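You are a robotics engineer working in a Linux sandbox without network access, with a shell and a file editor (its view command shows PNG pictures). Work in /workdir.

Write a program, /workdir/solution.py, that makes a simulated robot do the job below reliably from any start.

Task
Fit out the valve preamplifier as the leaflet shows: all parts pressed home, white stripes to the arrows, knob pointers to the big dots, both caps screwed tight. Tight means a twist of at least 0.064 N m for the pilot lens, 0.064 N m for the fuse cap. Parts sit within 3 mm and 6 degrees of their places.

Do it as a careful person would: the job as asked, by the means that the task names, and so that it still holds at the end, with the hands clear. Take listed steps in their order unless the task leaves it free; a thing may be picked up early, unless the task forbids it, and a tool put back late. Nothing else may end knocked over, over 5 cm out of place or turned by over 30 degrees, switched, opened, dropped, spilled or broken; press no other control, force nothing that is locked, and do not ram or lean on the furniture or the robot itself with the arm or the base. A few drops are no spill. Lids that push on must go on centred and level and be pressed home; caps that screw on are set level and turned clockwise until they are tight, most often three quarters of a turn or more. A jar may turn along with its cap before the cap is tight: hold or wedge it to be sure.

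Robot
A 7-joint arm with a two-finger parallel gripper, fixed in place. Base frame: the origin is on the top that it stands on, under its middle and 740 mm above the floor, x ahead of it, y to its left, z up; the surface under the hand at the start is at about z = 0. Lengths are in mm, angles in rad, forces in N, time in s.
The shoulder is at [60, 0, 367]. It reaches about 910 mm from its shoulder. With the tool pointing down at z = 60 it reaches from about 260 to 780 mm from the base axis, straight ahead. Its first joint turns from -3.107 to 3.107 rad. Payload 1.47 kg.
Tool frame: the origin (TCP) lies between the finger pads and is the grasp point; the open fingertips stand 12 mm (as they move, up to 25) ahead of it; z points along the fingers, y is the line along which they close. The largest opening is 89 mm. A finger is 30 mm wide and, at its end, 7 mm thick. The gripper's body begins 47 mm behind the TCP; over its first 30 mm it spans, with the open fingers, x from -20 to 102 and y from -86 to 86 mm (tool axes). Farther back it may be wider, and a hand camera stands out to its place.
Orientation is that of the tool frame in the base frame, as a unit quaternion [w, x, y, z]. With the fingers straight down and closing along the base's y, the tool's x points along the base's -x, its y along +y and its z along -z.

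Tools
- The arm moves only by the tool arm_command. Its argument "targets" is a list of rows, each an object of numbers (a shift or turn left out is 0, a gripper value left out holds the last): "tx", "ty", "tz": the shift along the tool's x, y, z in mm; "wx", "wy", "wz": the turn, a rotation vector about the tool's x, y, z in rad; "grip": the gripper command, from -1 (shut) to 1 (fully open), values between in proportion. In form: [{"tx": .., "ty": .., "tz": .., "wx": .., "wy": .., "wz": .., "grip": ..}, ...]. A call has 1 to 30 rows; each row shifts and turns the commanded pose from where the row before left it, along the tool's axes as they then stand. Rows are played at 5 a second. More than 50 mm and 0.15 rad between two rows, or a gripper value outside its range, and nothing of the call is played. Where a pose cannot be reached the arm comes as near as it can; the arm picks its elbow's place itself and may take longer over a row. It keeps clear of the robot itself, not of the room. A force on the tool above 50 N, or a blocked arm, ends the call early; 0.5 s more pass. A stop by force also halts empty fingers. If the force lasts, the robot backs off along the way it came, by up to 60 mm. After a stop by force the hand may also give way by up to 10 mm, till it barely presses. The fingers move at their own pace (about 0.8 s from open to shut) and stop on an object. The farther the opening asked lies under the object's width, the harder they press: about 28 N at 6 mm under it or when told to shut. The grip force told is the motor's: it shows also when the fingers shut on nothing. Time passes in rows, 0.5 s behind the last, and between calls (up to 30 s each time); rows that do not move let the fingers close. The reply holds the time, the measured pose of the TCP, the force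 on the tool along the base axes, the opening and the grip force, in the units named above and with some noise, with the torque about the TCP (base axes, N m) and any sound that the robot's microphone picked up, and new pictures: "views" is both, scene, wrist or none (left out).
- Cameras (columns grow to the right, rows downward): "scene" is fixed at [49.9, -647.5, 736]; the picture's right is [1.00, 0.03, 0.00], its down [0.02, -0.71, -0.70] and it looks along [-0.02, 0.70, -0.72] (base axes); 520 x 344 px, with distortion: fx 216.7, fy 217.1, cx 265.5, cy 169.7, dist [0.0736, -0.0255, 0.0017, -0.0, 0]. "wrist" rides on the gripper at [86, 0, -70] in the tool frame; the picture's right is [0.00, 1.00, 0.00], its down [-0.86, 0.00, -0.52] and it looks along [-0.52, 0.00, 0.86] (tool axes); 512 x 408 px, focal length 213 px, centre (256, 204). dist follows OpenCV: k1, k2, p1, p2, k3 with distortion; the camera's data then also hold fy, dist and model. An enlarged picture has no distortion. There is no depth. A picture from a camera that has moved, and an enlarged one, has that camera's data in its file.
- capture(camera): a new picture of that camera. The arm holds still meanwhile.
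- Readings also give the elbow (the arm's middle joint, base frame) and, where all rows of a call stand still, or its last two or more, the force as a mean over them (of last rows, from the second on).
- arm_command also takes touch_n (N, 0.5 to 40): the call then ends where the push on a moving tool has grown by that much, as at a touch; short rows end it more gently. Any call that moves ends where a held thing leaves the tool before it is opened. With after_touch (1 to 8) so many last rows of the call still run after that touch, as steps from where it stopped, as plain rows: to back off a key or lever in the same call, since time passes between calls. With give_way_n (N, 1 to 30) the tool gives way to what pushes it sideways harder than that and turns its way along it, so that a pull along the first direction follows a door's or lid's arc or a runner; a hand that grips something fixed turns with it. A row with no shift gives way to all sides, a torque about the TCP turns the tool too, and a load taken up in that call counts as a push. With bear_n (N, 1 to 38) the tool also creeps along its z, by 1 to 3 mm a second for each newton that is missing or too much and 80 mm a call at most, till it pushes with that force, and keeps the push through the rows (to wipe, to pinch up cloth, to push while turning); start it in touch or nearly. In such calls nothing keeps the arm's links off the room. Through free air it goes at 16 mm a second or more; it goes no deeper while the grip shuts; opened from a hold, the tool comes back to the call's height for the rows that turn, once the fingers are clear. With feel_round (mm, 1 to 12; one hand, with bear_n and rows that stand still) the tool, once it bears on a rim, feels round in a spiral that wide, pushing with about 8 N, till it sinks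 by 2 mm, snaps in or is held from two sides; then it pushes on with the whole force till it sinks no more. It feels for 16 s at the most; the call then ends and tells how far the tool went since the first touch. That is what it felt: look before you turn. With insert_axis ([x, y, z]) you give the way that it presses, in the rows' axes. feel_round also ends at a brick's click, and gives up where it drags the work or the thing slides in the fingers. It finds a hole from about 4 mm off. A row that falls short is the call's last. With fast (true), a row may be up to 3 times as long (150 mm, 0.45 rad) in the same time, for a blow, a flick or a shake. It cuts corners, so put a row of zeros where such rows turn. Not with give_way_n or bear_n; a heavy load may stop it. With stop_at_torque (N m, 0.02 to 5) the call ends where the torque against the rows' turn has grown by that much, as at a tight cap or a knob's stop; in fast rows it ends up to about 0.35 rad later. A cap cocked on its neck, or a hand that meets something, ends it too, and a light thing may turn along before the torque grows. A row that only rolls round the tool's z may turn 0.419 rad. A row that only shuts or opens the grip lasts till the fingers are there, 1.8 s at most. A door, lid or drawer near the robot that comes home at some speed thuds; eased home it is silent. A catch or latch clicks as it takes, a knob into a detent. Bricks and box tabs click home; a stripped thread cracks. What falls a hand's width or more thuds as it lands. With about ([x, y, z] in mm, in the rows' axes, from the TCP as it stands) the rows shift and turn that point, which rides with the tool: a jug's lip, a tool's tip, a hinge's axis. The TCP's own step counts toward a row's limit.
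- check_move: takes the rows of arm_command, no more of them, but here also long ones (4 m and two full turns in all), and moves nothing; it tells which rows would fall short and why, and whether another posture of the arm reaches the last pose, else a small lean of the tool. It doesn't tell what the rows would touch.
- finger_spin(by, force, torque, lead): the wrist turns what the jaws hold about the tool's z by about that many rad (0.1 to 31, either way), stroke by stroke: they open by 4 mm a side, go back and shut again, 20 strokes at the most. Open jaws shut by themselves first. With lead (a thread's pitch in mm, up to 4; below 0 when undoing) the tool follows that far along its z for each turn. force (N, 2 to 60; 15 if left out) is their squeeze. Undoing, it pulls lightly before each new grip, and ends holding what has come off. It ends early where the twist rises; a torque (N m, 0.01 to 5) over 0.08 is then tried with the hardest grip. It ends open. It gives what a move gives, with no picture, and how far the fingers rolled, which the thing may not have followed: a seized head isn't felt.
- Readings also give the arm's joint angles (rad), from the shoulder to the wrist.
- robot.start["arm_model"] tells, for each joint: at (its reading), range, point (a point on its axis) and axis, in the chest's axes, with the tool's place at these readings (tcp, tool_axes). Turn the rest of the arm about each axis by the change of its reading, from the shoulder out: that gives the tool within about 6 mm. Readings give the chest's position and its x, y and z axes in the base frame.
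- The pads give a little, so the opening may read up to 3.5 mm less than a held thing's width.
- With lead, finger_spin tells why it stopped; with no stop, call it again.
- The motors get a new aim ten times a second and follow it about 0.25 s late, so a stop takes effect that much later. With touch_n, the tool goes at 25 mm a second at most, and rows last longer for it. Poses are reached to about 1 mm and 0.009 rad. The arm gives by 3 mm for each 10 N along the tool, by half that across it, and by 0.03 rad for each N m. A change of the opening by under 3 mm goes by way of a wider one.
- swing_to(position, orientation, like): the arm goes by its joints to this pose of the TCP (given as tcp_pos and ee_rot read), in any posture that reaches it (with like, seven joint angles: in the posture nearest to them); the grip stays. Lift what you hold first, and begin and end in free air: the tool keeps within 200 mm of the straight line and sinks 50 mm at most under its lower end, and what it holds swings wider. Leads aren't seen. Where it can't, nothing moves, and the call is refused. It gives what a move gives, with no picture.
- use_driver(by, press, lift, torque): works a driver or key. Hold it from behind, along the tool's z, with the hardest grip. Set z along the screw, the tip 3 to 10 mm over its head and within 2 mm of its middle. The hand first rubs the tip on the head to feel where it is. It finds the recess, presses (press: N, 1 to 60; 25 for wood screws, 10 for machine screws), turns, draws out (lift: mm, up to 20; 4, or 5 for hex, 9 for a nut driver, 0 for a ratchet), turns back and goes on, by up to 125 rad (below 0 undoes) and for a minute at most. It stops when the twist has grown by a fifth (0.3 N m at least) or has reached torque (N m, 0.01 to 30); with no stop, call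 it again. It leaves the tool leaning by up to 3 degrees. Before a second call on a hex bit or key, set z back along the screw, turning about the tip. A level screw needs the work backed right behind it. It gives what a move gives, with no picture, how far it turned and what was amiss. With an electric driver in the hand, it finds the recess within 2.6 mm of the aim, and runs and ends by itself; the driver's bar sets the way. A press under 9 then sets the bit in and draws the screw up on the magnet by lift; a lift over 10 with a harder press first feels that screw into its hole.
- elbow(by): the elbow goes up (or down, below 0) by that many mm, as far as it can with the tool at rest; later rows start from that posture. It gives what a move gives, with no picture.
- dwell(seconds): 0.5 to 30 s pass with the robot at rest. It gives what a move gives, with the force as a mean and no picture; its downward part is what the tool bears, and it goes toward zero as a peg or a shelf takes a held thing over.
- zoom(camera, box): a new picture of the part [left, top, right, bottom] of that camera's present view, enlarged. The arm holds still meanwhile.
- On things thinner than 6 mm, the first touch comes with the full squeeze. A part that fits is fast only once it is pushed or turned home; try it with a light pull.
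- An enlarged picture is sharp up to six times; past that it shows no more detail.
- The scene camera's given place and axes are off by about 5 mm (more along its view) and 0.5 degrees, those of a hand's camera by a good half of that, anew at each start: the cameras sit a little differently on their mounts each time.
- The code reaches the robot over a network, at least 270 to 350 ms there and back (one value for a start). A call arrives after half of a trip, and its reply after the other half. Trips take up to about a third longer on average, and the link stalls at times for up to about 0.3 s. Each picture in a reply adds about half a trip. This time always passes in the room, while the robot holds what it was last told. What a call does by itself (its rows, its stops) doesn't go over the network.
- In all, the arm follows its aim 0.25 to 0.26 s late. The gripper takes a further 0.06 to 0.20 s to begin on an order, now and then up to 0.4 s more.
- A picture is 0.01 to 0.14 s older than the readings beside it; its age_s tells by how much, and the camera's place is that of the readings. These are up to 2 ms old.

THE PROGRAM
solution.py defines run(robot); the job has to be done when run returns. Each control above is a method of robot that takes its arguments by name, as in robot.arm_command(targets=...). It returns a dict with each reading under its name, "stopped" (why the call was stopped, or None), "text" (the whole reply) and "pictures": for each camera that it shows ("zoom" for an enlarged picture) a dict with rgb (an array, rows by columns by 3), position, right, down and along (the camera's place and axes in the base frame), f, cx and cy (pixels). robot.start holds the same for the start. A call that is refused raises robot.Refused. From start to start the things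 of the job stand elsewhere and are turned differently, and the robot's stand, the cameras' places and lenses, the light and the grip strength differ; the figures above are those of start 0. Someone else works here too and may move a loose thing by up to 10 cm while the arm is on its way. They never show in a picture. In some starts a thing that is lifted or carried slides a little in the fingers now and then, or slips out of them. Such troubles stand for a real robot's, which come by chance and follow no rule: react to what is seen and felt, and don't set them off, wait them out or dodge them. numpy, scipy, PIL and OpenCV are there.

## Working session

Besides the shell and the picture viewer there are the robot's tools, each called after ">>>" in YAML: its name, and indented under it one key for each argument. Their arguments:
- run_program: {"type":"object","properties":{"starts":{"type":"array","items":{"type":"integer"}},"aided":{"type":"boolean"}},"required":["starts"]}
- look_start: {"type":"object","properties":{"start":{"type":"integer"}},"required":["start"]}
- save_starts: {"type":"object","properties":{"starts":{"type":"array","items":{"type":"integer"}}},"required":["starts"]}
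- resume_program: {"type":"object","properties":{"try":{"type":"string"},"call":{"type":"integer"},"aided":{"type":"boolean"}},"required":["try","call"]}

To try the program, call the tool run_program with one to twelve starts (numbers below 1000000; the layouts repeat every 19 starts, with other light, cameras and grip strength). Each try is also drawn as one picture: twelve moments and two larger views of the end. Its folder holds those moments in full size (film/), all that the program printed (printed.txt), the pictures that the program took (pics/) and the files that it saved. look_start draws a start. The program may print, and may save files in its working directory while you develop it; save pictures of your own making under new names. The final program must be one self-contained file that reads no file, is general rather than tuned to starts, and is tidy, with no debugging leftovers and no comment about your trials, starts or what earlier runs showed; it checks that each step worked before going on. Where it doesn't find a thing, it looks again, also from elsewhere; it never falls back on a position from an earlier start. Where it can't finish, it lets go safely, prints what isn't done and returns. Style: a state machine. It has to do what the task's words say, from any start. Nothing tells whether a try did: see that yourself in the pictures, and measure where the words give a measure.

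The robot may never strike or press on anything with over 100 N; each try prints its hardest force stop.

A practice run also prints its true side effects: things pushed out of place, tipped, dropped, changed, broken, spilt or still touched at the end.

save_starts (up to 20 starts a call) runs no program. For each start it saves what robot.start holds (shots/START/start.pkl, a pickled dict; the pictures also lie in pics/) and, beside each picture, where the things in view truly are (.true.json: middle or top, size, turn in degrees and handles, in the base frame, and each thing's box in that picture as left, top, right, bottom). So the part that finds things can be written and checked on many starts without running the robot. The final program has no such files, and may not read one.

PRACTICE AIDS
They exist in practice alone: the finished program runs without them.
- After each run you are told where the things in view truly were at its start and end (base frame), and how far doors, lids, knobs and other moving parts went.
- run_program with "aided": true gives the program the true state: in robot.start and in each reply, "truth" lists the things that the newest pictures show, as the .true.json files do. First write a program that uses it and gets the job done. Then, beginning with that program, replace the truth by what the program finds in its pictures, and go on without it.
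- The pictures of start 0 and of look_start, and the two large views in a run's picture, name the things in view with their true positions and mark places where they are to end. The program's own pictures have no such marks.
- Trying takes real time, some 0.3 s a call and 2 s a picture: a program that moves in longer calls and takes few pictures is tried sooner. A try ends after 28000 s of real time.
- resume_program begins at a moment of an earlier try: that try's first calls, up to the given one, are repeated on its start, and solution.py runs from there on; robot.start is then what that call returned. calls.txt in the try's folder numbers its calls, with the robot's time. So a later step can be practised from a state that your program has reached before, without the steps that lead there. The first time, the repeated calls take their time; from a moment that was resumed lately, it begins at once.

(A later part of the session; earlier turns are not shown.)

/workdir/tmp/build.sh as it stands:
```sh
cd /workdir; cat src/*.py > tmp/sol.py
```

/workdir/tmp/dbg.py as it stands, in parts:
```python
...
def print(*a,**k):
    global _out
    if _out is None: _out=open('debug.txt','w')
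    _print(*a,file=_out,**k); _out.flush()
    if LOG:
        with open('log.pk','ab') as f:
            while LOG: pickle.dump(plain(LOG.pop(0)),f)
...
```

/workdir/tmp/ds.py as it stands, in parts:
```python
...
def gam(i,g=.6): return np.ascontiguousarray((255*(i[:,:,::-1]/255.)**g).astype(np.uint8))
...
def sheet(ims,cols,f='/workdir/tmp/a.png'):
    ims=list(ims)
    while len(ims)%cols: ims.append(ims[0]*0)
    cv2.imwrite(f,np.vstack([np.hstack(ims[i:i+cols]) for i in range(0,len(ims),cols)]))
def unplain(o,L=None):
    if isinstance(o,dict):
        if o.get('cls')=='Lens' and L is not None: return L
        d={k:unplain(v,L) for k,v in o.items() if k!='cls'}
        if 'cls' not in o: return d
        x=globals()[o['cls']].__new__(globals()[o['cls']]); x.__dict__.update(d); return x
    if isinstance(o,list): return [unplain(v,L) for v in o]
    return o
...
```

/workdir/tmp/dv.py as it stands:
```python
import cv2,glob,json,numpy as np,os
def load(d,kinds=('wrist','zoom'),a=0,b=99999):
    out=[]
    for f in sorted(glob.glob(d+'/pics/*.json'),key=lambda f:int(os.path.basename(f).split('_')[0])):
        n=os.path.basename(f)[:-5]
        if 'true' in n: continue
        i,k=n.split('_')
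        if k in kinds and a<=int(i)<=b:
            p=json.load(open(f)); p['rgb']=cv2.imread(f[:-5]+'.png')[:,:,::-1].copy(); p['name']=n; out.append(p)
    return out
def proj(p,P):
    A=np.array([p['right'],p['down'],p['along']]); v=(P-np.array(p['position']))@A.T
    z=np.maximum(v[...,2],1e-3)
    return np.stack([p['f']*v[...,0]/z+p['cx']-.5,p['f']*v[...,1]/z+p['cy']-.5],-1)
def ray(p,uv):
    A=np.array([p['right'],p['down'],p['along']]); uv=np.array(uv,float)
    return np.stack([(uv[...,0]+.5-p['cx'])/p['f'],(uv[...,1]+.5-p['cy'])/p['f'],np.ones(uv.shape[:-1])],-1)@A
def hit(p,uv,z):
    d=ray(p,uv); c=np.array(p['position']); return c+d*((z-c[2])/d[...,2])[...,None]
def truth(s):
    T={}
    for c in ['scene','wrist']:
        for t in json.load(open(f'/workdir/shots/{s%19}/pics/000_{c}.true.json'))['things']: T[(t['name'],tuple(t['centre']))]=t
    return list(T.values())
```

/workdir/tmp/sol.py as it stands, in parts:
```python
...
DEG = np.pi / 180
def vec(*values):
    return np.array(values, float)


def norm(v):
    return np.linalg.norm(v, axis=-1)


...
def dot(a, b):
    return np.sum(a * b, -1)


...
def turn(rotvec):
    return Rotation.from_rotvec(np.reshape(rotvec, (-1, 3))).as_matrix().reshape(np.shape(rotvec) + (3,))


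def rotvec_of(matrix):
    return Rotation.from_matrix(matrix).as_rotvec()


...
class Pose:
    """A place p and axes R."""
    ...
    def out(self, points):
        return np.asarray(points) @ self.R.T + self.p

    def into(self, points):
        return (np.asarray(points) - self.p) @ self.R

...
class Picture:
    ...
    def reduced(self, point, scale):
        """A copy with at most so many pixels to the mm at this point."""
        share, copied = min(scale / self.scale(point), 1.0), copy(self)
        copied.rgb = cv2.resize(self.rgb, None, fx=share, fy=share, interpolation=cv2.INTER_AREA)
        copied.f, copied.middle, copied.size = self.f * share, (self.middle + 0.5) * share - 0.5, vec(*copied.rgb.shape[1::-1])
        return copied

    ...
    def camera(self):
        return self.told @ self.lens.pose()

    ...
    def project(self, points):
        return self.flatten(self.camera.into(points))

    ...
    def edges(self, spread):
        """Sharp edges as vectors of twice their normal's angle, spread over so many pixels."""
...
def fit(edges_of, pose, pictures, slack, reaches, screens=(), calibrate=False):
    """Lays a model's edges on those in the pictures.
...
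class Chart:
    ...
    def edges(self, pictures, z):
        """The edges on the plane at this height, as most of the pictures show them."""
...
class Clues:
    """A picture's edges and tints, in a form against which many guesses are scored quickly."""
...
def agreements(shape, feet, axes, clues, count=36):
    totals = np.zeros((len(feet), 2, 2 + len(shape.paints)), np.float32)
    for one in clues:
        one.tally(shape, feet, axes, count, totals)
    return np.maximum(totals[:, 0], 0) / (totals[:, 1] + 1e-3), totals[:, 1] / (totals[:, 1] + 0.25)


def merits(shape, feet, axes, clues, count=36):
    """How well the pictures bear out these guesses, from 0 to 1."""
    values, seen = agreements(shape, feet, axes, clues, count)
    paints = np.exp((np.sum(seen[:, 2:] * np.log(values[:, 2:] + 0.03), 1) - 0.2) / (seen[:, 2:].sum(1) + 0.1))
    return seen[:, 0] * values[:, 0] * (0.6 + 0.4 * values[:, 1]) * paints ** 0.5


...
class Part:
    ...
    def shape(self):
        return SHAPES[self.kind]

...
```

```bash
cd /workdir && ls runs | tail -8 && cat runs/019_start3/debug.txt | cut -c1-200 && head -30 runs/019_start1/debug.txt | cut -c1-200
```

```text
015_start55
016_start38
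017_start8
018_start1
018_start3
019_start1
019_start3
020_start1
== left power valve t 130
 study power valve [ 500.8 -333.8   19.1] [-0.92  0.4   0.01] merit 0.38 share 0.79 mark 0.74 views 2
 plan 2.2 seat slant 60 gap 7.0 w 36.8
 still there: share 0.76 moved [ 0.2  0.4 -0.2]
 take miss [-0.5 -0.7 -1. ] width 36.5 force [-0.5 -0.1  3.2]
 in hand: share 0.69 moved [-0.1 -0.  -0. ] turned 0.1
 chassis True [0.65 0.18 0.  ]
 put miss [-0.4 -1.2 16.1] -> [0.4 0.2 0.4] [-0.4 -0.5  1.6] True
 seated: share 0.82 [ 0.1 -0.   0.4] mark -0.8 0.57
== right power valve t 184
 study power valve [ 805.5 -339.1   19. ] [-0.98 -0.18  0.01] merit 0.40 share 0.73 mark 0.82 views 2
 plan 1.6 seat slant 45 gap 7.0 w 36.8
 still there: share 0.65 moved [ 0.2  0.3 -2. ]
 take miss [ 0.8 -0.   0.6] width 36.3 force [ 0.9 -0.7  0.1]
 in hand: share 0.71 moved [-0.  -0.   0.2] turned 0.2
 chassis True [-0.07  0.08  0.  ]
 put miss [ 0.5  0.1 16.3] -> [-0.1 -0.2  0.5] [ 0.1 -0.9  0.4] True
 seated: share 0.86 [ 0.  -0.   0.6] mark -0.1 0.72
== rectifier t 238
 study rectifier [876.8 -42.4  46.5] [-0.  0.  1.] merit 0.49 share 0.67 mark 0.61 views 2
 plan 0.8 seat slant 30 gap 7.0 w 28
 still there: share 0.62 moved [-0.8  0.1 -0. ]
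 take miss [ 0.1 -0.5  0.6] width 30.9 force [-0.8 -0.4  1.5]
 in hand: share 0.70 moved [ 0.1 -0.   0.1] turned 0.2
 chassis True [-0.2  -0.14 -0.  ]
 put miss [ 0.2  0.1 15.9] -> [0.1 0.1 0.3] [-0.1  0.4  0.7] True
 seated: share 0.74 [-0.   0.   4.8] mark 0.0 0.00
== left pre valve t 290
 study pre valve [691.8  94.6  38.5] [0. 0. 1.] merit 0.44 share 0.83 mark 0.77 views 2
 plan 0.0 seat slant 0 gap 7.0 w 28
 still there: share 0.66 moved [-0.2 -0.7 -0. ]
 take miss [-0.7 -0.1 -1.1] width 28.2 force [ 0.4 -0.5  0.5]
 in hand: share 0.62 moved [-0. -0. -0.] turned 0.0
 chassis True [-0.22 -0.33 -0.  ]
 put miss [-0.7 -0.1 15.2] -> [0.1 0.7 0.1] [ 1.  -0.1  0. ] True
 seated: share 0.83 [ 0.  -0.   0.4] mark 1.1 0.55
== middle pre valve t 340
 study pre valve [801.8   7.6  38.4] [-0.  0.  1.] merit 0.50 share 0.72 mark 0.77 views 2
 plan 0.3 seat slant 15 gap 7.0 w 28
 still there: share 0.74 moved [-0.6  0.4 -0. ]
 take miss [ 0.1 -0.5 -0.5] width 27.9 force [ 0.1  0.6 -0.4]
 in hand: share 0.69 moved [-0.1 -0.  -0.1] turned 0.1
 chassis True [0.01 0.46 0.  ]
 put miss [ 1.3 -0.2 16. ] -> [-0.2 -0.3 -0.1] [-0.5 -0.8  1.2] True
 seated: share 0.80 [-0.1 -0.1  0.2] mark -132.7 0.04
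== right pre valve t 388
 study pre valve [ 829.7 -249.2   45.1] [-0. -0.  1.] merit 0.42 share 0.75 mark 0.54 views 2
 plan 1.4 seat slant 45 gap 7.0 w 28
 still there: share 0.74 moved [ 0.2 -0.1  0. ]
 take miss [-0.2  0.2 -0.5] width 27.8 force [-0.3 -0.2  0.2]
 in hand: share 0.65 moved [-0.   0.   0.1] turned 0.1
 chassis True [ 0.27 -0.7   0.  ]
 put miss [ 0.4 -0.5 16.2] -> [0.3 0.4 0.7] [-0.9 -0.5  0.4] True
 seated: share 0.88 [-0.   0.1  0.2] mark -77.4 0.06
== left shield t 446
 study shield [ 221.2 -235.2   43.4] [ 0. -0.  1.] merit 0.59 share 0.73 mark 1.00 views 2
 plan 0.8 seat slant 0 gap 7.0 w 39.4
 still there: share 0.58 moved [ 0.7 -0.1 -0. ]
 take miss [-0.  -0.   0.3] width 38.2 force [-0.4  0.1  0.7]
 in hand: share 0.68 moved [-0.3 -0.  -0.1] turned 0.3
 chassis True [-0.45  0.26 -0.  ]
 put miss [-0.3 -0.5 17.4] -> [-0.2 -0.3 -0.5] [-0.2  0.6  0.5] True
 seated: share 0.71 [-0.  -0.1 -1. ] mark 0.0 0.00
== middle shield t 503
 study shield [ 357.8 -333.5   43.1] [-0.  0.  1.] merit 0.51 share 0.70 mark 1.00 views 2
 plan 0.7 seat slant 0 gap 7.0 w 39.4
 still there: share 0.69 moved [-0.1 -0.9 -0. ]
 take miss [ 0.2 -0.7  0.1] width 38.4 force [-0.6 -0.6 -0.4]
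 in hand: share 0.85 moved [-0.3 -0.  -0. ] turned 0.4
 chassis True [0.18 0.02 0.  ]
 put miss [-0.3  0.1 17.2] -> [ 0.1 -0.5 -0.8] [-1.3 -0.4  0.4] True
 seated: share 0.74 [-0.  -0.  -0.8] mark 0.0 0.00
== right shield t 563
 study shield [ 227.6 -464.9   43.2] [0. 0. 1.] merit 0.47 share 0.66 mark 1.00 views 2
== right shield t 573
 study shield [ 227.4 -465.4   43.1] [ 0. -0.  1.] merit 0.55 share 0.66 mark 1.00 views 2
 plan 0.9 seat slant 15 gap 7.0 w 39.4
 still there: share 0.69 moved [ 0.5 -0.  -0. ]
 take miss [0.5 0.2 0.6] width 38.8 force [ 0.1  0.  -0.4]
 in hand: share 0.38 moved [-0.2  0.  -0.2] turned 0.1
 chassis True [-0.   -0.04  0.  ]
 put miss [-0.6 -0.2 17.1] -> [ 0.3  0.3 -0.8] [-0.2  0.   0.6] True
 seated: share 0.70 [-0.  -0.1 -0.6] mark 0.0 0.00
== input transformer t 648
 study input transformer [ 611.7 -335.9   35. ] [0. 0. 1.] merit 0.54 share 0.62 mark 0.67 views 2
 plan 0.3 seat slant 0 gap 7.0 w 34.8
 still there: share 0.62 moved [-0.5 -0.5 -0. ]
 take miss [ 0.9  0.1 -0.4] width 34.8 force [-0.1  0.8 -0.5]
 in hand: share 0.41 moved [ 0.2 -0.   0.3] turned 0.2
 chassis True [ 0.09 -0.04 -0.  ]
 put miss [ 1.   0.1 16.2] -> [ 0.3  0.8 -0.3] [ 4.3 -0.1 -2.3] True
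 seated: share 0.80 [ 0.  -0.  -0.8] mark -0.7 0.57
== output transformer t 702
 study output transformer [620.1  74.5  34.9] [0. 0. 1.] merit 0.60 share 0.64 mark 0.65 views 2
 plan 0.3 seat slant 0 gap 7.0 w 34.8
 still there: share 0.63 moved [ 0.5 -0.2 -0. ]
 take miss [-0.1  0.6  0.1] width 35.0 force [ 0.4 -0.4  0.3]
 in hand: share 0.57 moved [-0.1  0.  -0. ] turned 0.2
 chassis True [0.13 0.18 0.  ]
 put miss [-0.1  0.8 15.7] -> [ 0.2  0.2 -0.1] [ 1.   1.3 -1.4] True
 seated: share 0.75 [ 0.2  0.  -0.5] mark 0.0 0.00
== gain knob t 753
 study black knob [164.1 -77.   10.2] [-0.  0.  1.] merit 0.58 share 0.64 mark 0.70 views 2
 plan 1.4 seat slant 30 gap 7.0 w 22
 still there: share 0.68 moved [-0.3 -0.5 -0. ]
 take miss [0.1 0.1 0.1] width 21.9 force [0.  0.7 0.3]
 in hand: share 0.69 moved [-0.2 -0.  -0.1] turned 0.2
 chassis True [-0.03 -0.06 -0.  ]
 put miss [ 1.   0.5 16.1] -> [ 0.3 -0.3 -0. ] [-0.3 -1.7  0.2] True
 seated: share 0.77 [-0.  -0.  -0.3] mark 0.6 0.66
== bass knob t 800
 study red knob [492.6  49.1  10.2] [ 0. -0.  1.] merit 0.62 share 0.64 mark 0.74 views 2
 plan 0.3 seat slant 0 gap 7.0 w 22
 still there: share 0.74 moved [-0.4 -0.2  0. ]
 take miss [ 0.1  0.2 -0.1] width 21.4 force [0.  0.3 0. ]
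 in hand: share 0.69 moved [-0.1  0.  -0. ] turned 0.0
 chassis True [-0.39 -0.11 -0.  ]
 put miss [-0.4 -0.3 15.8] -> [ 0.4 -0.1 -0.1] [-0.2  1.2  0.9] True
 seated: share 0.90 [ 0.1 -0.1  0.2] mark 1.9 0.77
== treble knob t 844
 study red knob [359.  -22.5  10.2] [0. 0. 1.] merit 0.61 share 0.67 mark 0.68 views 2
 plan 0.5 seat slant 0 gap 7.0 w 22
 still there: share 0.61 moved [ 0.1  0.1 -0. ]
 take miss [ 0.7 -0.5 -0.1] width 21.5 force [0.8 0.3 1.3]
 in hand: share 0.53 moved [-0.2 -0.  -0.1] turned 0.0
 chassis True [-0.18  0.11  0.  ]
 put miss [ 0.  -1.3 15.3] -> [ 0.7 -0.2 -0.4] [0.1 0.1 0. ] True
 seated: share 0.86 [ 0.1 -0.   0.2] mark -0.8 0.77
== level knob t 890
 study black knob [  43.4 -235.6   10.2] [0. 0. 1.] merit 0.50 share 0.55 mark 0.43 views 2
 plan 0.5 seat slant 15 gap 7.0 w 22
 still there: share 0.55 moved [0.3 0.8 0. ]
 take miss [ 0.  -0.3 -0.6] width 22.1 force [ 0.2 -0.1  0.2]
 in hand: share 0.54 moved [-0.2 -0.  -0.2] turned 0.1
 chassis True [ 0.22 -0.37 -0.  ]
 put miss [-0.2  0.4 16.3] -> [ 0.6  0.3 -0. ] [1.8 0.4 0.7] True
 seated: share 0.76 [ 0.   0.  -0.4] mark -4.4 0.64
== bulb t 938
 study bulb [ 200.8 -286.4   14. ] [0. 0. 1.] merit 0.35 share 0.58 mark 1.00 views 2
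 plan 0.6 seat slant 0 gap 7.0 w 11.0
 still there: share 0.88 moved [0.9 0.5 0. ]
 take miss [-0.2 -0.1 -0.4] width 10.5 force [ 0.   1.  -0.4]
 in hand: share 0.47 moved [ 0. -0. -0.] turned 0.0
 chassis True [ 0.02  0.39 -0.  ]
 put miss [-0.4  0.9 17.4] -> [ 0.6  0.1 -0.5] [-0.2  1.1  0.2] True
 seated: share 0.86 [ 0.  -0.   0.9] mark 0.0 0.00
== fuse t 990
 study fuse [273.2  32.8  16. ] [-0.  0.  1.] merit 0.19 share 0.82 mark 1.00 views 2
 plan 0.6 seat slant 15 gap 7.0 w 6
 still there: share 0.93 moved [-0.1 -0.1  0. ]
 take miss [0.4 0.5 0.4] width 6.3 force [0.6 0.6 0.2]
 in hand: share 0.60 moved [-0.2 -0.  -0.2] turned 0.1
 chassis True [ 0.08 -0.87  0.  ]
 put miss [ 0.4 -1.1 15.3] -> [ 0.7  0.5 11.1] [ 0.2 -0.6  0.4] False felt -> [ 0.1  0.7 -5.1] [ 0.  -0.6  0.9] False stopped in row 3: it sank and bears again, or is held from two sides; the commande
 pressed [ 0.5  0.1 -0.3] [-0.1 -0.9  5.4]
 seated: share 0.64 [-0.   0.   0.1] mark 0.0 0.00
== pilot lens t 1061
 study lens [ 266.4 -158.1   16. ] [-0. -0.  1.] merit 0.57 share 0.71 mark 1.00 views 2
 plan 1.7 [559.  62.   0.] slant 15 gap 7.0 w 24.8
 still there: share 0.86 moved [0.8 0.9 0. ]
 take miss [-0.   0.1  0.5] width 23.8 force [ 0.1 -0.2  0.5]
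 in hand: share 0.42 moved [-0.2 -0.  -0.2] turned 0.1
 put miss [-0.3 -0.5  1.9] -> [0.7 0.  0.7] [-0.1  0.3  0.4] False
== pilot lens t 1106
 study lens [559.5  62.8  16. ] [-0.  0.  1.] merit 0.59 share 0.62 mark 1.00 views 2
 plan 2.0 seat slant 0 gap 7.0 w 24.8
 still there: share 0.82 moved [-0.4  0.1  0. ]
 take miss [-0.2 -0.6  0.5] width 24.7 force [0.  0.5 0.7]
 in hand: share 0.88 moved [-0.1  0.  -0.1] turned 0.1
 chassis True [ 0.14  0.99 -0.  ]
 put miss [-0.1  0.2 23.5] -> [-0.6 -0.2  4.8] [-0.8 -1.7  0.2] False
 spin [ 622.8 -110.4  103.3] t: 1171.5 tcp_pos: [622.8, -110.4, 103.3] ee_rot: [-0.002, 0.841, -0.542, 0.0] ft_force: [-1.4, 0.1, 0.2] mean force: [0.09, 0.11, -0.09] moment: [0.01, 0.01, -0.02] width
 spin [ 622.5 -109.7  102.2] t: 1201.2 tcp_pos: [622.5, -109.7, 102.2] ee_rot: [0.004, -0.137, 0.991, 0.0] ft_force: [0.2, 0.6, 0.0] mean force: [0.07, -0.03, -0.4] moment: [0.0, 0.03, 0.01] width: 37
 spin [ 622.7 -110.6  102.4] t: 1221.9 tcp_pos: [622.7, -110.6, 102.4] ee_rot: [-0.002, 0.994, -0.111, 0.001] ft_force: [-0.1, 0.2, -0.3] mean force: [0.04, 0.07, -0.04] moment: [0.0, 0.01, 0.0] width
 seated: share 0.89 [-0.  -0.1 -1.7] mark 0.0 0.00
== fuse cap t 1226
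 study fuse cap [ 265.4 -310.4   12.1] [ 0. -0.  1.] merit 0.64 share 0.73 mark 1.00 views 2
 plan 1.0 seat slant 0 gap 7.0 w 23.0
 still there: share 0.90 moved [ 0.7  0.3 -0. ]
 take miss [-0.1 -0.3  1. ] width 22.7 force [ 0.6 -0.4  1.4]
 in hand: share 0.92 moved [-0.4  0.  -0.4] turned 0.1
 chassis True [-0.32 -1.48  0.  ]
 put miss [ 0.3  0.  19.3] -> [ 0.1 -0.2  1.2] [-1.1 -0.2  0.9] False
 spin [ 353.  -110.6  101.6] t: 1298.5 tcp_pos: [353.0, -110.6, 101.6] ee_rot: [-0.003, 0.838, -0.545, -0.004] ft_force: [-0.2, 0.4, -0.4] mean force: [-0.29, -0.1, -0.16] moment: [-0.01, -0.06, -0.02
 spin [ 352.9 -110.6  100.1] t: 1324.4 tcp_pos: [352.9, -110.6, 100.1] ee_rot: [-0.003, 0.709, -0.705, -0.003] ft_force: [-0.5, 0.3, 0.2] mean force: [-0.27, 0.06, 0.06] moment: [0.0, -0.01, -0.02] wi
 seated: share 0.97 [ 0.   0.  -1.8] mark 0.0 0.00
All parts are fitted.
== left power valve t 128
 study power valve [112.2 483.2  18.6] [-0.9  -0.44 -0.01] merit 0.37 share 0.73 mark 0.74 views 1
== left power valve t 133
 study power valve [111.2 483.1  17.6] [-0.9  -0.44 -0.01] merit 0.38 share 0.64 mark 0.76 views 1
== left power valve t 180
 study power valve [110.5 482.8  18. ] [-0.89 -0.45  0.02] merit 0.38 share 0.76 mark 0.74 views 1
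== left power valve t 224
 study power valve [112.3 482.8  19.7] [-0.9  -0.44  0.01] merit 0.37 share 0.74 mark 0.76 views 1
== left power valve t 268
 study power valve [112.1 483.3  18.6] [-0.9  -0.44 -0.01] merit 0.36 share 0.72 mark 0.75 views 1
== left power valve t 309
 study power valve [111.  483.1  17.5] [-0.9  -0.44 -0.01] merit 0.33 share 0.65 mark 0.75 views 1
== right power valve t 348
 study power valve [110.8 483.2  18.3] [-0.89 -0.45  0.02] merit 0.37 share 0.78 mark 0.77 views 1
== right power valve t 390
 study power valve [115.4 483.4  22.1] [-0.9  -0.43 -0.04] merit 0.34 share 0.64 mark 0.73 views 1
== right power valve t 436
 study power valve [110.8 482.9  17.9] [-0.89 -0.45  0.02] merit 0.37 share 0.76 mark 0.74 views 1
== right power valve t 480
 study power valve [113.8 483.4  20.5] [-0.9  -0.43 -0.03] merit 0.35 share 0.64 mark 0.75 views 1
== right power valve t 526
 study power valve [111.9 483.3  18.3] [-0.9  -0.44 -0.02] merit 0.37 share 0.70 mark 0.73 views 1
== right power valve t 572
 study power valve [111.8 483.3  18.3] [-0.9  -0.44 -0.02] merit 0.37 share 0.74 mark 0.74 views 1
== rectifier t 617
 study rectifier [400.2 599.9  46.5] [ 0. -0.  1.] merit 0.36 share 0.67 mark 0.00 views 1
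== rectifier t 661
 study rectifier [400.5 600.2  46.5] [ 0. -0.  1.] merit 0.39 share 0.66 mark 0.00 views 1
== rectifier t 748
 study rectifier [400.6 599.8  46.6] [ 0. -0.  1.] merit 0.36 share 0.63 mark 0.00 views 1
```

```bash
cd /workdir && cat tmp/ds.py tmp/t25.py tmp/t26.py tmp/kin.py; ls runs/019_start3 runs/019_start3/film; head -20 runs/019_start3/calls.txt
```

```text
import sys; sys.path.insert(0,'/workdir/tmp')
from dv import load, truth
from sol import *
import pickle,glob,time,os
np.set_printoptions(precision=2,suppress=True,legacy='1.25',linewidth=200)
def rundir(s): return glob.glob(f'/workdir/runs/01[34]_start{s}')[0]
def survey(s,cal=True):
    L=Lens(); f=f'/workdir/tmp/cal{s}.pk'
    if cal and os.path.exists(f): d=pickle.load(open(f,'rb')); L.error=d['error']; L.bench_tint=d.get('table_tint',d.get('bench_tint'))
    return [Picture(p,L,88.8) for p in load(rundir(s),('zoom',))]
def things(s):
    T={}
    for t in truth(s)+pickle.load(open(rundir(s)+'/truth.pk','rb')): T[(t['name'],tuple(np.round(np.array(t['centre'])/1)))]=t
    out=[]
    for t in T.values():
        if not any(o['name']==t['name'] and norm(np.subtract(o['centre'],t['centre']))<8 for o in out): out.append(t)
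    return out
def chassis_true(s):
    t=[t for t in things(s) if 'chassis' in t['name']][0]; return upright([*t['centre'][:2],0],t['yaw']*DEG)
def gam(i,g=.6): return np.ascontiguousarray((255*(i[:,:,::-1]/255.)**g).astype(np.uint8))
NAMES={'tall glass valve':['power valve'],'rectifier glass valve':['rectifier'],'short glass valve':['pre valve'],'valve shield':['shield'],'input transformer':['input transformer'],'output transformer':['output transformer'],'pointer knob':['black knob','red knob'],'pilot bulb':['bulb'],'cartridge fuse':['fuse'],'pilot lens':['lens'],'fuse cap':['fuse cap']}
def crop(part,P,k=0,size=110,scr=(),draw=True):
    m=part.middle; V=[p for p in P if p.inside(p.project(m),15) and not hidden(m,p.camera.p,scr)]
    if not V: return np.zeros((size,size,3),np.uint8)
    V.sort(key=lambda p:-p.scale(m)); p=V[min(k,len(V)-1)]; u=p.project(m); h=p.scale(m)*max(part.shape.height*.65,25); z=size/2/h
    M=np.array([[z,0,size/2-z*u[0]],[0,z,size/2-z*u[1]]]); im=gam(cv2.warpAffine(p.rgb,M,(size,size),flags=cv2.INTER_CUBIC))
    if draw:
        e=p.project(part.pose.out(part.shape.edges(part.pose.into(p.camera.p),3)[0]))@M[:,:2].T+M[:,2]
        for q in e.round().astype(int):
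            if 0<=q[0]<size and 0<=q[1]<size: im[q[1],q[0]]=(0,255,255)
    return im
def label(im,t):
    cv2.putText(im,t,(1,10),0,.36,(0,0,0),3); cv2.putText(im,t,(1,10),0,.36,(255,255,255),1); return im
def sheet(ims,cols,f='/workdir/tmp/a.png'):
    ims=list(ims)
    while len(ims)%cols: ims.append(ims[0]*0)
    cv2.imwrite(f,np.vstack([np.hstack(ims[i:i+cols]) for i in range(0,len(ims),cols)]))
def unplain(o,L=None):
    if isinstance(o,dict):
        if o.get('cls')=='Lens' and L is not None: return L
        d={k:unplain(v,L) for k,v in o.items() if k!='cls'}
        if 'cls' not in o: return d
        x=globals()[o['cls']].__new__(globals()[o['cls']]); x.__dict__.update(d); return x
    if isinstance(o,list): return [unplain(v,L) for v in o]
    return o
def logof(d):
    o=pickle.load(open(d+'/log.pk','rb')); g=unplain(o,unplain(o['lens'])); w=Workplace(); q=g['place']
    blk=lambda m,p:Fixture(m,lambda at:[Box((-m[:,0].max(),-m[:,1].max(),0),m[:,:3].max(0),at)],p)
    w.chassis=Fixture(CHASSIS_MARKS,chassis_solids,q['chassis']); w.rack=blk(RACK_MARKS,q['rack']); w.stand=blk(STAND_MARKS,q['stand']); w.leaflet=q['leaflet']; w.guesses=q['guesses']; w.bare=q['bare']; w.bench=q['bench']; w.chart=Chart(q['chassis'].p,720,4.0)
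    return g,w
def plain(o):
    if isinstance(o,dict): return {k:plain(v) for k,v in o.items()}
    if isinstance(o,(list,tuple)): return [plain(v) for v in o]
    if isinstance(o,(Pose,Part,Picture,Lens)): return dict(plain(o.__dict__),cls=type(o).__name__)
    return o
def place_of(q):
    w=Workplace()
    blk=lambda m,p:Fixture(m,lambda at:[Box((-m[:,0].max(),-m[:,1].max(),0),m[:,:3].max(0),at)],p)
    w.chassis=Fixture(CHASSIS_MARKS,chassis_solids,q['chassis']); w.rack=blk(RACK_MARKS,q['rack']); w.stand=blk(STAND_MARKS,q['stand']); w.leaflet=q['leaflet']; w.guesses=q['guesses']; w.bare=q['bare']; w.bench=q['bench']; w.chart=Chart(q['chassis'].p,720,4.0)
    return w
def cached(s): return place_of(unplain(pickle.load(open(f'/workdir/tmp/world{s}.pk','rb'))))
from ds import *
def desc(pl,part):
    if pl is None: return '-'
    g=part.pose.inverse()@pl.take; r,l=wrist_parts(pl.take.p,pl.take.R); r2,l2=wrist_parts(pl.put.p,pl.put.R)
    return '%.1f(sl%.0f c%.0f)'%(pl.cost,angle_between(g.R[:,2],-Z)/DEG*np.sign(g.R[2,0]),contact_length([x for x in part.shape.waists if 2*x[0]==pl.width][0],g))
def layout(s,verbose=True):
    w=cached(s); out=[]
    for seat in SEATS:
        t0=time.time(); res=[]
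        for part in [p for p in w.loose() if p.kind==seat.kind]:
            if not part.stands and part.axis[2]<.9: part.pose=Pose(part.pose.p,axes_from(part.axis,Z))
            P=Planner(w,part); f=lambda T:(P.plans(T)+[None])[0]
            d=f([seat_target(w,seat)]); st=ly=None
            if d is None or d.cost>1.5: st=f(P.standing_targets())
            if d is None and st is None: ly=f(P.lying_targets())
            res.append((min([x.cost for x in (d,st,ly) if x]+[99]),part,d,st,ly))
            if res[-1][0]<1.5: break
        if not res: print(s,seat.name,'NO PART'); w.fitted.append(seat); continue
        c,part,d,st,ly=min(res,key=lambda r:r[0])
        if verbose or c>2: print(s,seat.name,part.middle.round(),'r%.0f'%stretch(part.middle),'up' if part.stands else 'ly%.0f'%(wrap(heading_of(-part.axis)-bearing(part.middle))/DEG),desc(d,part),desc(st,part),desc(ly,part),'%.1fs'%(time.time()-t0))
        w.forget(part); w.fitted.append(seat)
if __name__=='__main__':
    for s in sys.argv[2:]: layout(int(s),sys.argv[1]=='v')
from ds import *
def why(w,part,target=None):
    P=Planner(w,part); g=P.grips; sl=np.round(angle_between(g.R[:,:,2],-Z)/DEG*np.sign(g.R[:,2,0]))
    pose=target.pose if target else part.pose
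    p,R=g.around(pose,sides_of(pose)); st=strain(p,R); c=P.put_costs(g,target,sides_of(pose)) if target else P.costs(g,pose,sides_of(pose),3.5)
    print(part.kind,part.middle.round(),part.axis,' '.join('%d:%d/%d'%(s,np.isfinite(c[sl==s]).sum(),np.isfinite(st[sl==s]).sum()) for s in np.unique(sl)))
def topview(w,f='/workdir/tmp/a.png',hand=()):
    r=Relief(w.solids(),vec(400,0,0),800,2.0,(0,)); h=r.layers[0].reshape(r.count,-1); im=cv2.applyColorMap(np.clip(h*1.6,0,255).astype(np.uint8),cv2.COLORMAP_JET)
    im[(w.chart.at(w.bench,np.stack(np.meshgrid(*(r.corner[k]+2*np.arange(r.count) for k in (0,1)),[0]),-1)[:,:,0])<.5)&(h==0)]=0
    for q in w.loose():
        u=((q.pose.p[:2]-r.corner)/2).astype(int); cv2.circle(im,tuple(map(int,u)),3,(255,255,255),-1)
    cv2.circle(im,(230,400),358,(255,255,255),1)
    cv2.imwrite(f,im[::-1]); return im[::-1]
if __name__=='__main__':
    w=cached(19); topview(w)
    for part in w.loose():
        if not part.stands: why(w,part)
    part=[p for p in w.loose() if p.kind=='pre valve' and not p.stands][0]; P=Planner(w,part)
    for t in P.standing_targets(): print(t.pose.p); why(w,part,t)
    w.fitted=SEATS[:-2]; part=[p for p in w.loose() if p.kind=='lens'][0]; why(w,part); why(w,part,Planner(w,part).seat_target(SEATS[-2]))
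from ds import *
M=pickle.load(open('/workdir/shots/0/start.pkl','rb'))['arm_model']
AT,PT,AX,RG=(np.array(M[k]) for k in ('at','point','axis','range')); PT=PT+Z*367; AX=unit(AX)
def fk(q):
    T=Pose(); J=[]
    for k in range(7):
        J.append((T.out(PT[k]),T.R@AX[k])); R=turn(AX[k]*(q[k]-AT[k])); T=T@Pose(PT[k]-R@PT[k],R)
    return T@Pose(np.array(M['tcp'])+Z*367,np.diag([-1.,1,-1])),J
def step(q,goal,n=8):
    for _ in range(n):
        T,J=fk(q); e=np.r_[(goal.p-T.p)/300,rotvec_of(goal.R@T.R.T)]
        A=np.array([np.r_[np.cross(a,T.p-p)/300,a] for p,a in J]).T
        q=np.clip(q+A.T@np.linalg.solve(A@A.T+1e-4*np.eye(6),e),RG[:,0],RG[:,1])
    return q,fk(q)[0].gap(goal)
if __name__=='__main__':
    r=np.random.default_rng(0); n=0
    while n<25:
        q=np.array([r.uniform(-1,1),r.uniform(-.5,1.7),0,r.uniform(0,3.1),r.uniform(-1.5,1.5),r.uniform(-.3,2.5),r.uniform(-3,3)]); T,J=fk(q)
        if not(0<T.p[2]<300 and T.R[2,2]<-.4): continue
        n+=1; m=joint_room(T.p,T.R); sp=norm(J[4][0]-SHOULDER)
        print(q[[1,3,4,5,6]],'r %.0f'%stretch(T.p),'span %.0f %.0f'%(sp,m[1]*50+135),'bend %.2f %.2f'%(np.sin(q[5]),m[3]*.3+.25),'roll %.2f %.2f %.2f'%(np.pi-abs(q[6]),m[4]*.6+.35,np.pi-abs(wrist_parts(T.p,T.R)[0]-np.pi)))
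runs/019_start3:
calls.txt
debug.txt
film
film.png
log.pk
pics
printed.txt
solution.py

runs/019_start3/film:
00_0s.png
01_44s.png
02_111s.png
03_161s.png
04_226s.png
05_322s.png
06_444s.png
07_618s.png
08_849s.png
09_995s.png
10_1172s.png
11_1331s.png
1 3.8 s arm_command
2 4.2 s zoom
3 4.8 s zoom
4 6.7 s arm_command
5 7.1 s zoom
6 7.7 s zoom
7 9.6 s arm_command
8 10.1 s zoom
9 10.6 s zoom
10 12.6 s arm_command
11 12.9 s zoom
12 13.5 s zoom
13 15.4 s arm_command
14 15.8 s zoom
15 16.3 s zoom
16 19.0 s arm_command
17 19.4 s zoom
18 19.9 s zoom
19 21.8 s arm_command
20 22.2 s zoom
```

```bash
cd /workdir && cat tmp/e8.py; cat runs/020_start1/printed.txt | cut -c1-400 | head -60; cat runs/019_start3/printed.txt | head -30
```

```text
LOG=[]
def run(robot):
    arm=Arm(robot); print(arm.reply['joint angles'],arm.reply['elbow'],arm.pose.p,wrist_parts(arm.pose.p,arm.pose.R),joint_room(arm.pose.p,arm.pose.R))
    for g in (arm.pose.shifted(Z*30),sweep_pose(420,180,0,80),sweep_pose(500,100,0,60).shifted(-Z*150)):
        poses=[arm.pose]+arc(arm.pose,g)
        print(robot.check_move(targets=arm.rows(poses[-28:],4000,3.2))['text'][:700])
[3.061, -1.251, -1.716, 2.147, -1.042, 1.112, 1.372] [344.8, 29.1, 455.7] [163.7 443.5 147.5] (np.float64(2.3199960717519734), array([ 0.34860346,  0.04225729, -0.        ])) [4.84920736 5.36879264 6.06527134 4.13928514 0.99871632 1.25470499]
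every row is in reach
every row is in reach
every row is in reach
fitted 19 t 1330.5 cpu 180
```

View /workdir/runs/019_start3/film.png

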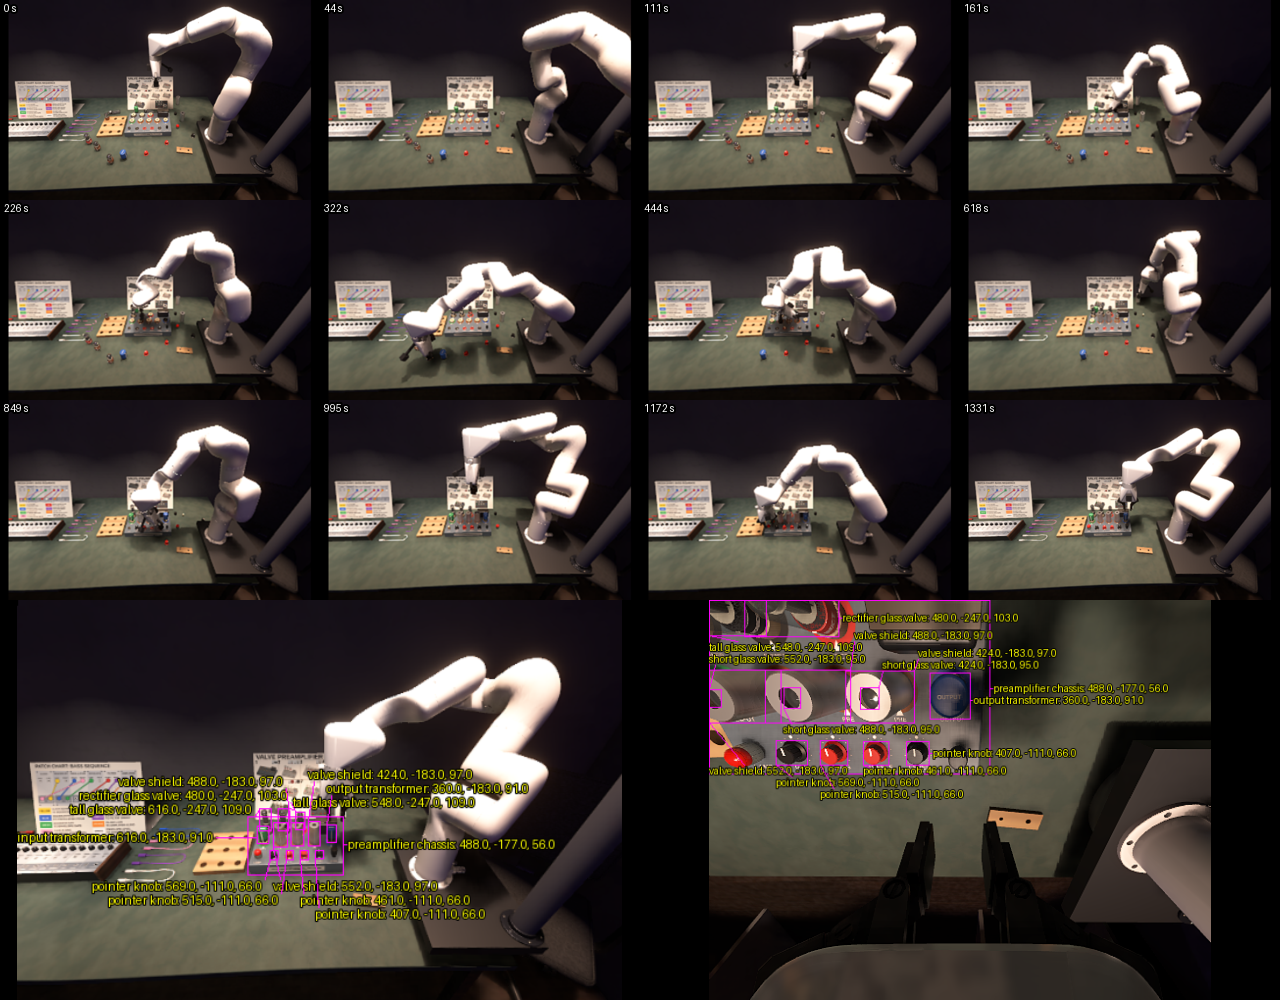

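```bash
cd /workdir && export OMP_NUM_THREADS=1 OPENBLAS_NUM_THREADS=1 && sh tmp/build.sh && cat >> tmp/ds.py <<'E'
def stream(d):
    with open(d+'/log.pk','rb') as f:
        while True:
            try: yield unplain(pickle.load(f))
            except EOFError: return
def overlay(pic,part,size=200,pose=None):
    im=gam(pic.rgb); pose=pose or part.pose
    e=pic.project(pose.out(part.shape.edges(pose.into(pic.camera.p),2)[0]))
    k=size/im.shape[0]; im=cv2.resize(im,None,fx=k,fy=k,interpolation=cv2.INTER_AREA)
    for q in ((e+.5)*k-.5).round().astype(int):
        if 0<=q[0]<im.shape[1] and 0<=q[1]<im.shape[0]: im[q[1],q[0]]=(0,255,255)
    return im
E
cat > tmp/t28.py <<'E'
from ds import *
ims=[]
for e in stream('runs/019_start3'):
    if e[0]!='hand': continue
    _,part,pic,tool=e
    pose,share=fit(part.shape.edges,part.pose,[pic],vec(5,.1,5,.002,.15,.002),(2,1,.6))
    print(part.kind,'%.2f'%share,(pose.out(Z*part.shape.height/2)-part.middle).round(1),(pose.p-part.pose.p).round(1),'%.1f'%(rotvec_of(pose.R@part.pose.R.T)[1]/DEG),pic.f)
    ims.append(overlay(pic,part)[:200,:250])
sheet(ims,5)
E
python3 tmp/t28.py
```

```text
power valve 0.68 [-0.3 -0.   0.2] [-0.3 -0.   0.1] 0.0 315.3
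power valve 0.76 [-0.5 -0.   0.7] [-0.7 -0.   0.9] -0.3 326.6
rectifier 0.73 [-0.3 -0.   0.4] [ 0.  -0.   0.6] 0.5 381.3
pre valve 0.69 [ 0.2 -0.  -0.8] [-0.9 -0.  -0.8] -1.7 395.1
pre valve 0.69 [-0.3 -0.  -0.7] [-1.  -0.  -0.9] -1.0 406.2
pre valve 0.66 [-0.6  0.   0.5] [-0.8  0.   0.7] -0.4 386.3
shield 0.68 [-0.9 -0.   0.1] [-0.6 -0.   0.1] 0.4 410.0
shield 0.89 [-1.   0.   0.4] [-0.6  0.   0.4] 0.5 396.9
shield 0.62 [-0.4  0.  -1.1] [-1.6  0.  -0.8] -1.7 401.0
input transformer 0.66 [-2.1 -0.   2.1] [-1.7 -0.   2.1] 0.6 439.0
output transformer 0.78 [-1.9  0.   1. ] [-2.1 -0.   1. ] -0.3 439.9
black knob 0.79 [-0.1 -0.  -0.3] [ 0.1 -0.  -0.4] 1.5 783.1
red knob 0.74 [ 0.1  0.  -0.1] [-0.5  0.  -0.1] -3.4 768.2
red knob 0.87 [ 0.9 -0.  -2. ] [ 0.5 -0.  -2. ] -2.4 768.2
black knob 0.46 [-0.2 -0.   0.1] [-0.7 -0.   0.2] -2.5 779.2
bulb 0.82 [-1.1 -0.  -0.6] [-1.2 -0.  -0.6] -0.4 730.5
fuse 0.78 [-0.3 -0.  -0.9] [-0.9 -0.  -0.7] -2.0 673.4
lens 0.78 [-0.4  0.  -0.8] [-1.   0.  -0.7] -2.4 612.2
lens 0.89 [-0.4 -0.   0.1] [-0.1 -0.   0.1] 1.1 641.7
fuse cap 0.89 [-0.1  0.  -0.7] [-0.2  0.  -0.7] -0.6 737.1
```

View /workdir/tmp/a.png

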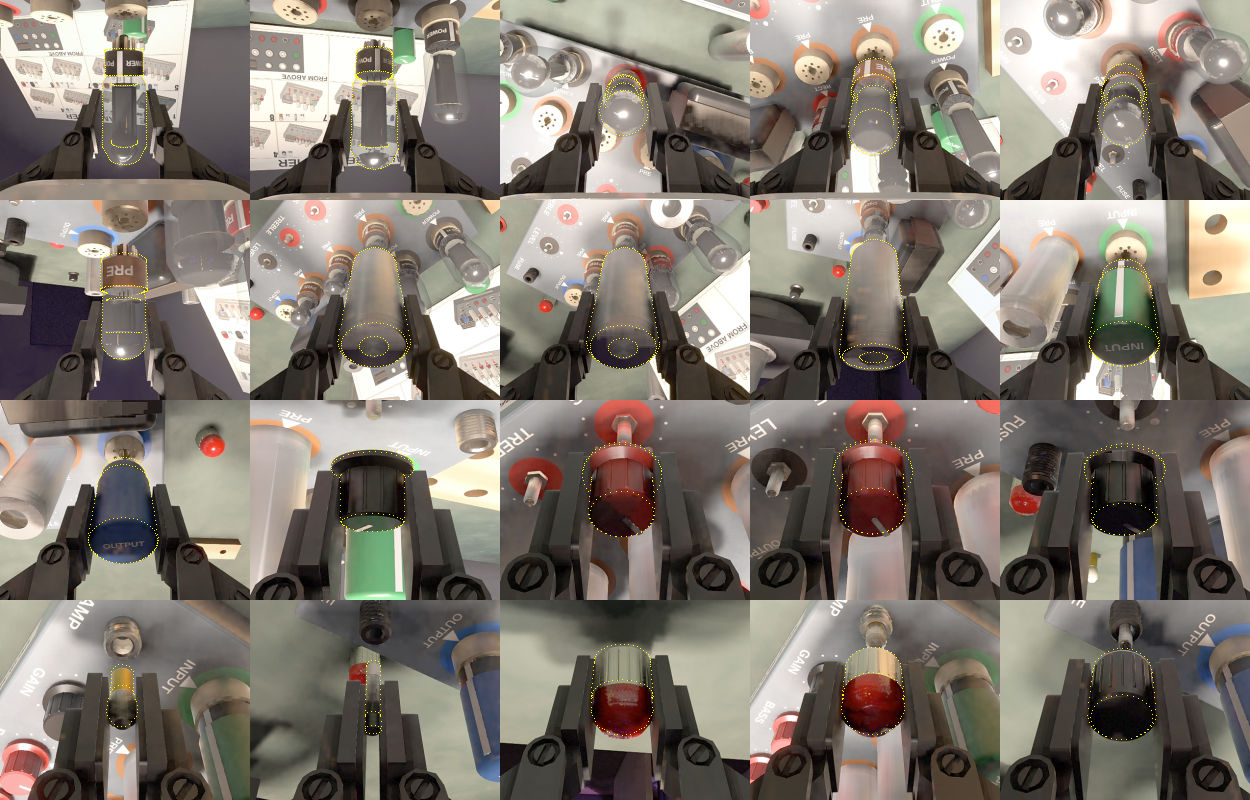

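```bash
cd /workdir && python3 -c "
import pickle
t=pickle.load(open('runs/013_start19/truth.pk','rb'))
for x in t[:6]: print(x)
"; cat runs/020_start1/calls.txt | tail -5; grep -c . runs/019_start3/calls.txt; cut -d' ' -f4 runs/019_start3/calls.txt | sort | uniq -c; grep -h -i -A3 "finger_spin\|rose" runs/011*/printed.txt | cut -c1-700 | head -20; du -sh runs
```

```text
{'name': 'preamplifier chassis', 'centre': [437.0, 162.0, 56.0], 'size': [330.0, 200.0, 111.0], 'yaw': 137.0, 'tilt': 0, 'foot_top_z': [0.0, 111.0]}
{'name': 'short glass valve', 'centre': [801.0, 371.0, 15.0], 'size': [32.0, 32.0, 77.0], 'yaw': -37.0, 'tilt': 93, 'foot_top_z': [-8.0, 39.0]}
{'name': 'short glass valve', 'centre': [491.0, 317.0, 15.0], 'size': [32.0, 32.0, 77.0], 'yaw': 47.0, 'tilt': 93, 'foot_top_z': [-5.0, 36.0]}
{'name': 'short glass valve', 'centre': [712.0, 89.0, 39.0], 'size': [32.0, 32.0, 77.0], 'yaw': 74.0, 'tilt': 0, 'foot_top_z': [0.0, 77.0]}
{'name': 'tall glass valve', 'centre': [854.0, 274.0, 19.0], 'size': [37.0, 37.0, 106.0], 'yaw': 178.0, 'tilt': 90, 'foot_top_z': [-6.0, 43.0]}
{'name': 'tall glass valve', 'centre': [795.0, 200.0, 18.0], 'size': [37.0, 37.0, 106.0], 'yaw': 0.0, 'tilt': 90, 'foot_top_z': [-8.0, 44.0]}
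100 137.9 s check_move
101 138.2 s check_move
102 138.6 s check_move
103 139.0 s check_move
104 139.5 s check_move
711
    432 arm_command
    107 check_move
      5 finger_spin
      3 swing_to
    164 zoom
stopped: the twist at the wrist rose to the torque asked for
cap at 446.4 [266.0, -311.1, 30.4] [0.7, -0.9, 0.0] [0.01, 0.05, 0.0] 40.2 0.1 None ['stops so far: 1, the hardest at 50 N']
cap shut 448.1 [265.4, -310.7, 30.7] [-0.7, 0.3, 0.2] [0.02, 0.02, 0.01] 22.4 28.4 None ['stops so far: 1, the hardest at 50 N']
cap up 450.1 [265.0, -312.4, 150.5] [0.2, 0.4, 0.1] [0.01, -0.01, 0.02] 22.4 27.4 None ['stops so far: 1, the hardest at 50 N']
--
stopped: the twist at the wrist rose to the torque asked for
1005M	runs
```

```bash
cd /workdir && export OMP_NUM_THREADS=1 OPENBLAS_NUM_THREADS=1 && cat > tmp/t29.py <<'E'
from ds import *
SL=np.array(list(product(np.arange(-12,12.1,1.5),np.arange(-12,12.1,1.5),np.arange(-20,21,4)*DEG)))
def slid(part,sl):
    pivot=part.pose.p+part.axis*dot(part.axis,Z*10-part.pose.p)
    T=turn(np.multiply.outer(sl[...,2],Y))
    return pivot+T@(part.pose.p-pivot)+sl[...,:1]*X+sl[...,1:2]*Z,T@part.pose.R
def find(part,pic,mode):
    feet,R=slid(part,SL); cl=[Clues(pic.reduced(part.middle,2.0),[])]
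    if mode==0: sc=merits(part.shape,feet,R[:,:,2],cl,72)
    else: sc=agreements(part.shape,feet,R[:,:,2],cl,72)[0][:,0]
    sc=sc*np.exp(-0.1*norm(SL/vec(12,12,.35)))
    k=sc.argmax()
    return fit(part.shape.edges,Pose(feet[k],R[k]),[pic],vec(3,.1,3,.002,.1,.002),(2,1,.6))
rng=np.random.default_rng(0)
for e in stream('runs/019_start3'):
    if e[0]!='hand': continue
    _,part,pic,tool=e; out=[]
    for mode in (0,1):
      rng=np.random.default_rng(0)
      for k in range(3):
        sl=rng.uniform(-1,1,3)*vec(6,8,.17)*(k>0); t0=time.time()
        pose,share=find(replace(part,pose=Pose(*slid(part,sl))),pic,mode)
        d=pose.p-part.pose.p
        out.append('%4.1f %4.1f %4.1f|'%(d[0],d[2],rotvec_of(pose.R@part.pose.R.T)[1]/DEG))
      out.append('|')
    print('%-10s'%part.kind[:10],*out,'%.2f'%(time.time()-t0))
E
python3 tmp/t29.py
```

```text
power valv -4.5  5.7 -2.9| -4.9  6.2 -3.3| -4.5  5.6 -2.8| | -4.1  5.1 -2.6| -4.9  6.2 -3.3| -3.3  3.9 -2.6| | 0.12
power valv  0.9 -0.7  1.4|  1.4 -1.0  2.3|  1.8 -1.7  3.9| | -0.4  0.6 -0.1|  1.4 -1.0  2.3| -0.2  0.5  0.1| | 0.10
rectifier  -1.1 -4.1 -4.5| -2.6 -0.6 -3.3| -1.1 -3.2 -3.9| | -0.7 -2.8 -3.8| -1.6 -2.9 -4.1| -1.1 -3.2 -3.9| | 0.08
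pre valve  -3.5  4.2  0.4| -4.9  6.5  1.2| -3.5  4.5  0.7| | -2.7  2.6 -0.6| -2.8  3.0 -0.4| -3.5  4.5  0.7| | 0.11
pre valve  -7.5 -7.5 -12.4| -3.4  7.0  2.9| -15.7  4.1 -15.5| | -1.7  0.5 -0.6| -3.4  7.0  2.9| -2.9  2.9 -0.1| | 0.11
pre valve  -5.7  5.0 -5.0| -6.4  6.8 -4.5| -5.4  5.6 -4.0| | -5.7  5.0 -5.0| -4.1  5.0  0.4| -6.7  7.2 -2.1| | 0.11
shield     -0.7  0.2  0.4| -0.7  0.2  0.4| -0.8  0.4  0.5| | -0.8  0.4  0.4| -0.7  0.2  0.4| -0.8  0.4  0.5| | 0.11
shield     -1.1  0.8  0.5| -1.2  0.8  0.5| -0.8  0.6  0.6| | -0.8  0.5  0.5| -0.9  0.6  0.5| -0.8  0.6  0.6| | 0.11
shield      1.5 -2.1 12.0|  0.6  0.0 11.8| -5.0  1.5 -0.9| | -1.5 -0.4  0.1| -1.6 -0.3  0.1| -1.6 -0.3  0.1| | 0.11
input tran -3.7  1.3 -3.6| -1.6  3.7  2.8| -2.5  2.4 -0.1| | -2.6  2.4 -0.2| -2.7  2.5 -0.3| -2.5  2.4 -0.1| | 0.10
output tra -3.1  0.0 -3.2| -1.1  1.4  1.8| -1.5  1.3  1.0| | -1.8  1.1  0.3| -1.4  1.5  1.5| -1.5  1.3  1.0| | 0.10
black knob  3.8 -3.9  6.2|  1.0  1.7  5.1|  1.2  1.5  5.6| |  5.7 -6.4  8.2|  5.6 -6.0  3.1|  4.7 -4.9  2.7| | 0.09
red knob   -4.2  3.6 -0.1| -19.2 14.2 -12.1| -18.4 11.8 -18.9| | -0.3 -0.2 -3.1| -0.1  0.4  2.3| -1.0  0.2 -3.7| | 0.08
red knob   -1.4  0.1  1.5| -18.5 13.1 -4.6| -2.6  1.1  1.0| | -1.4  0.1  1.5| -1.8  0.4  1.3| -1.4 -0.7 -3.7| | 0.08
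black knob -4.8  3.9 -1.9| -5.2  4.3 -3.4| -3.4  2.7 -2.9| | -0.1 -0.2 -2.2| -3.3  4.1  3.6| -2.1  1.5 -2.2| | 0.08
bulb       -1.6 -0.0 -0.1| -4.2  4.9 15.6| -3.1  2.1  1.0| | -2.9  1.7  0.4| -5.1  5.0  4.0| -0.7 -2.2 -3.3| | 0.05
fuse       -5.3  6.7 11.9| -10.9 13.0 12.1| -3.0  3.2 13.2| | -2.5  1.7 -0.6| -3.9  3.7  0.6| -4.9  5.2  1.6| | 0.07
lens       -2.0  1.2  1.3| -3.5  5.4  7.0| -1.1  0.4  1.8| | -2.0  1.2  1.3| -1.3  0.9  2.7|  6.1 -5.8  5.5| | 0.06
lens       -0.1  0.0  1.0| -3.9  6.5  3.9|  0.8 -1.3  0.5| | -0.1  0.0  1.0|  0.5 -1.0  0.5|  0.8 -1.3  0.5| | 0.07
fuse cap   -4.4  1.3 -7.5| -2.1  1.1  0.2| -1.3 -0.9 -5.7| |  0.0 -1.8 -4.6| -1.5 -0.6 -5.3| -1.4 -0.6 -5.2| | 0.08
```

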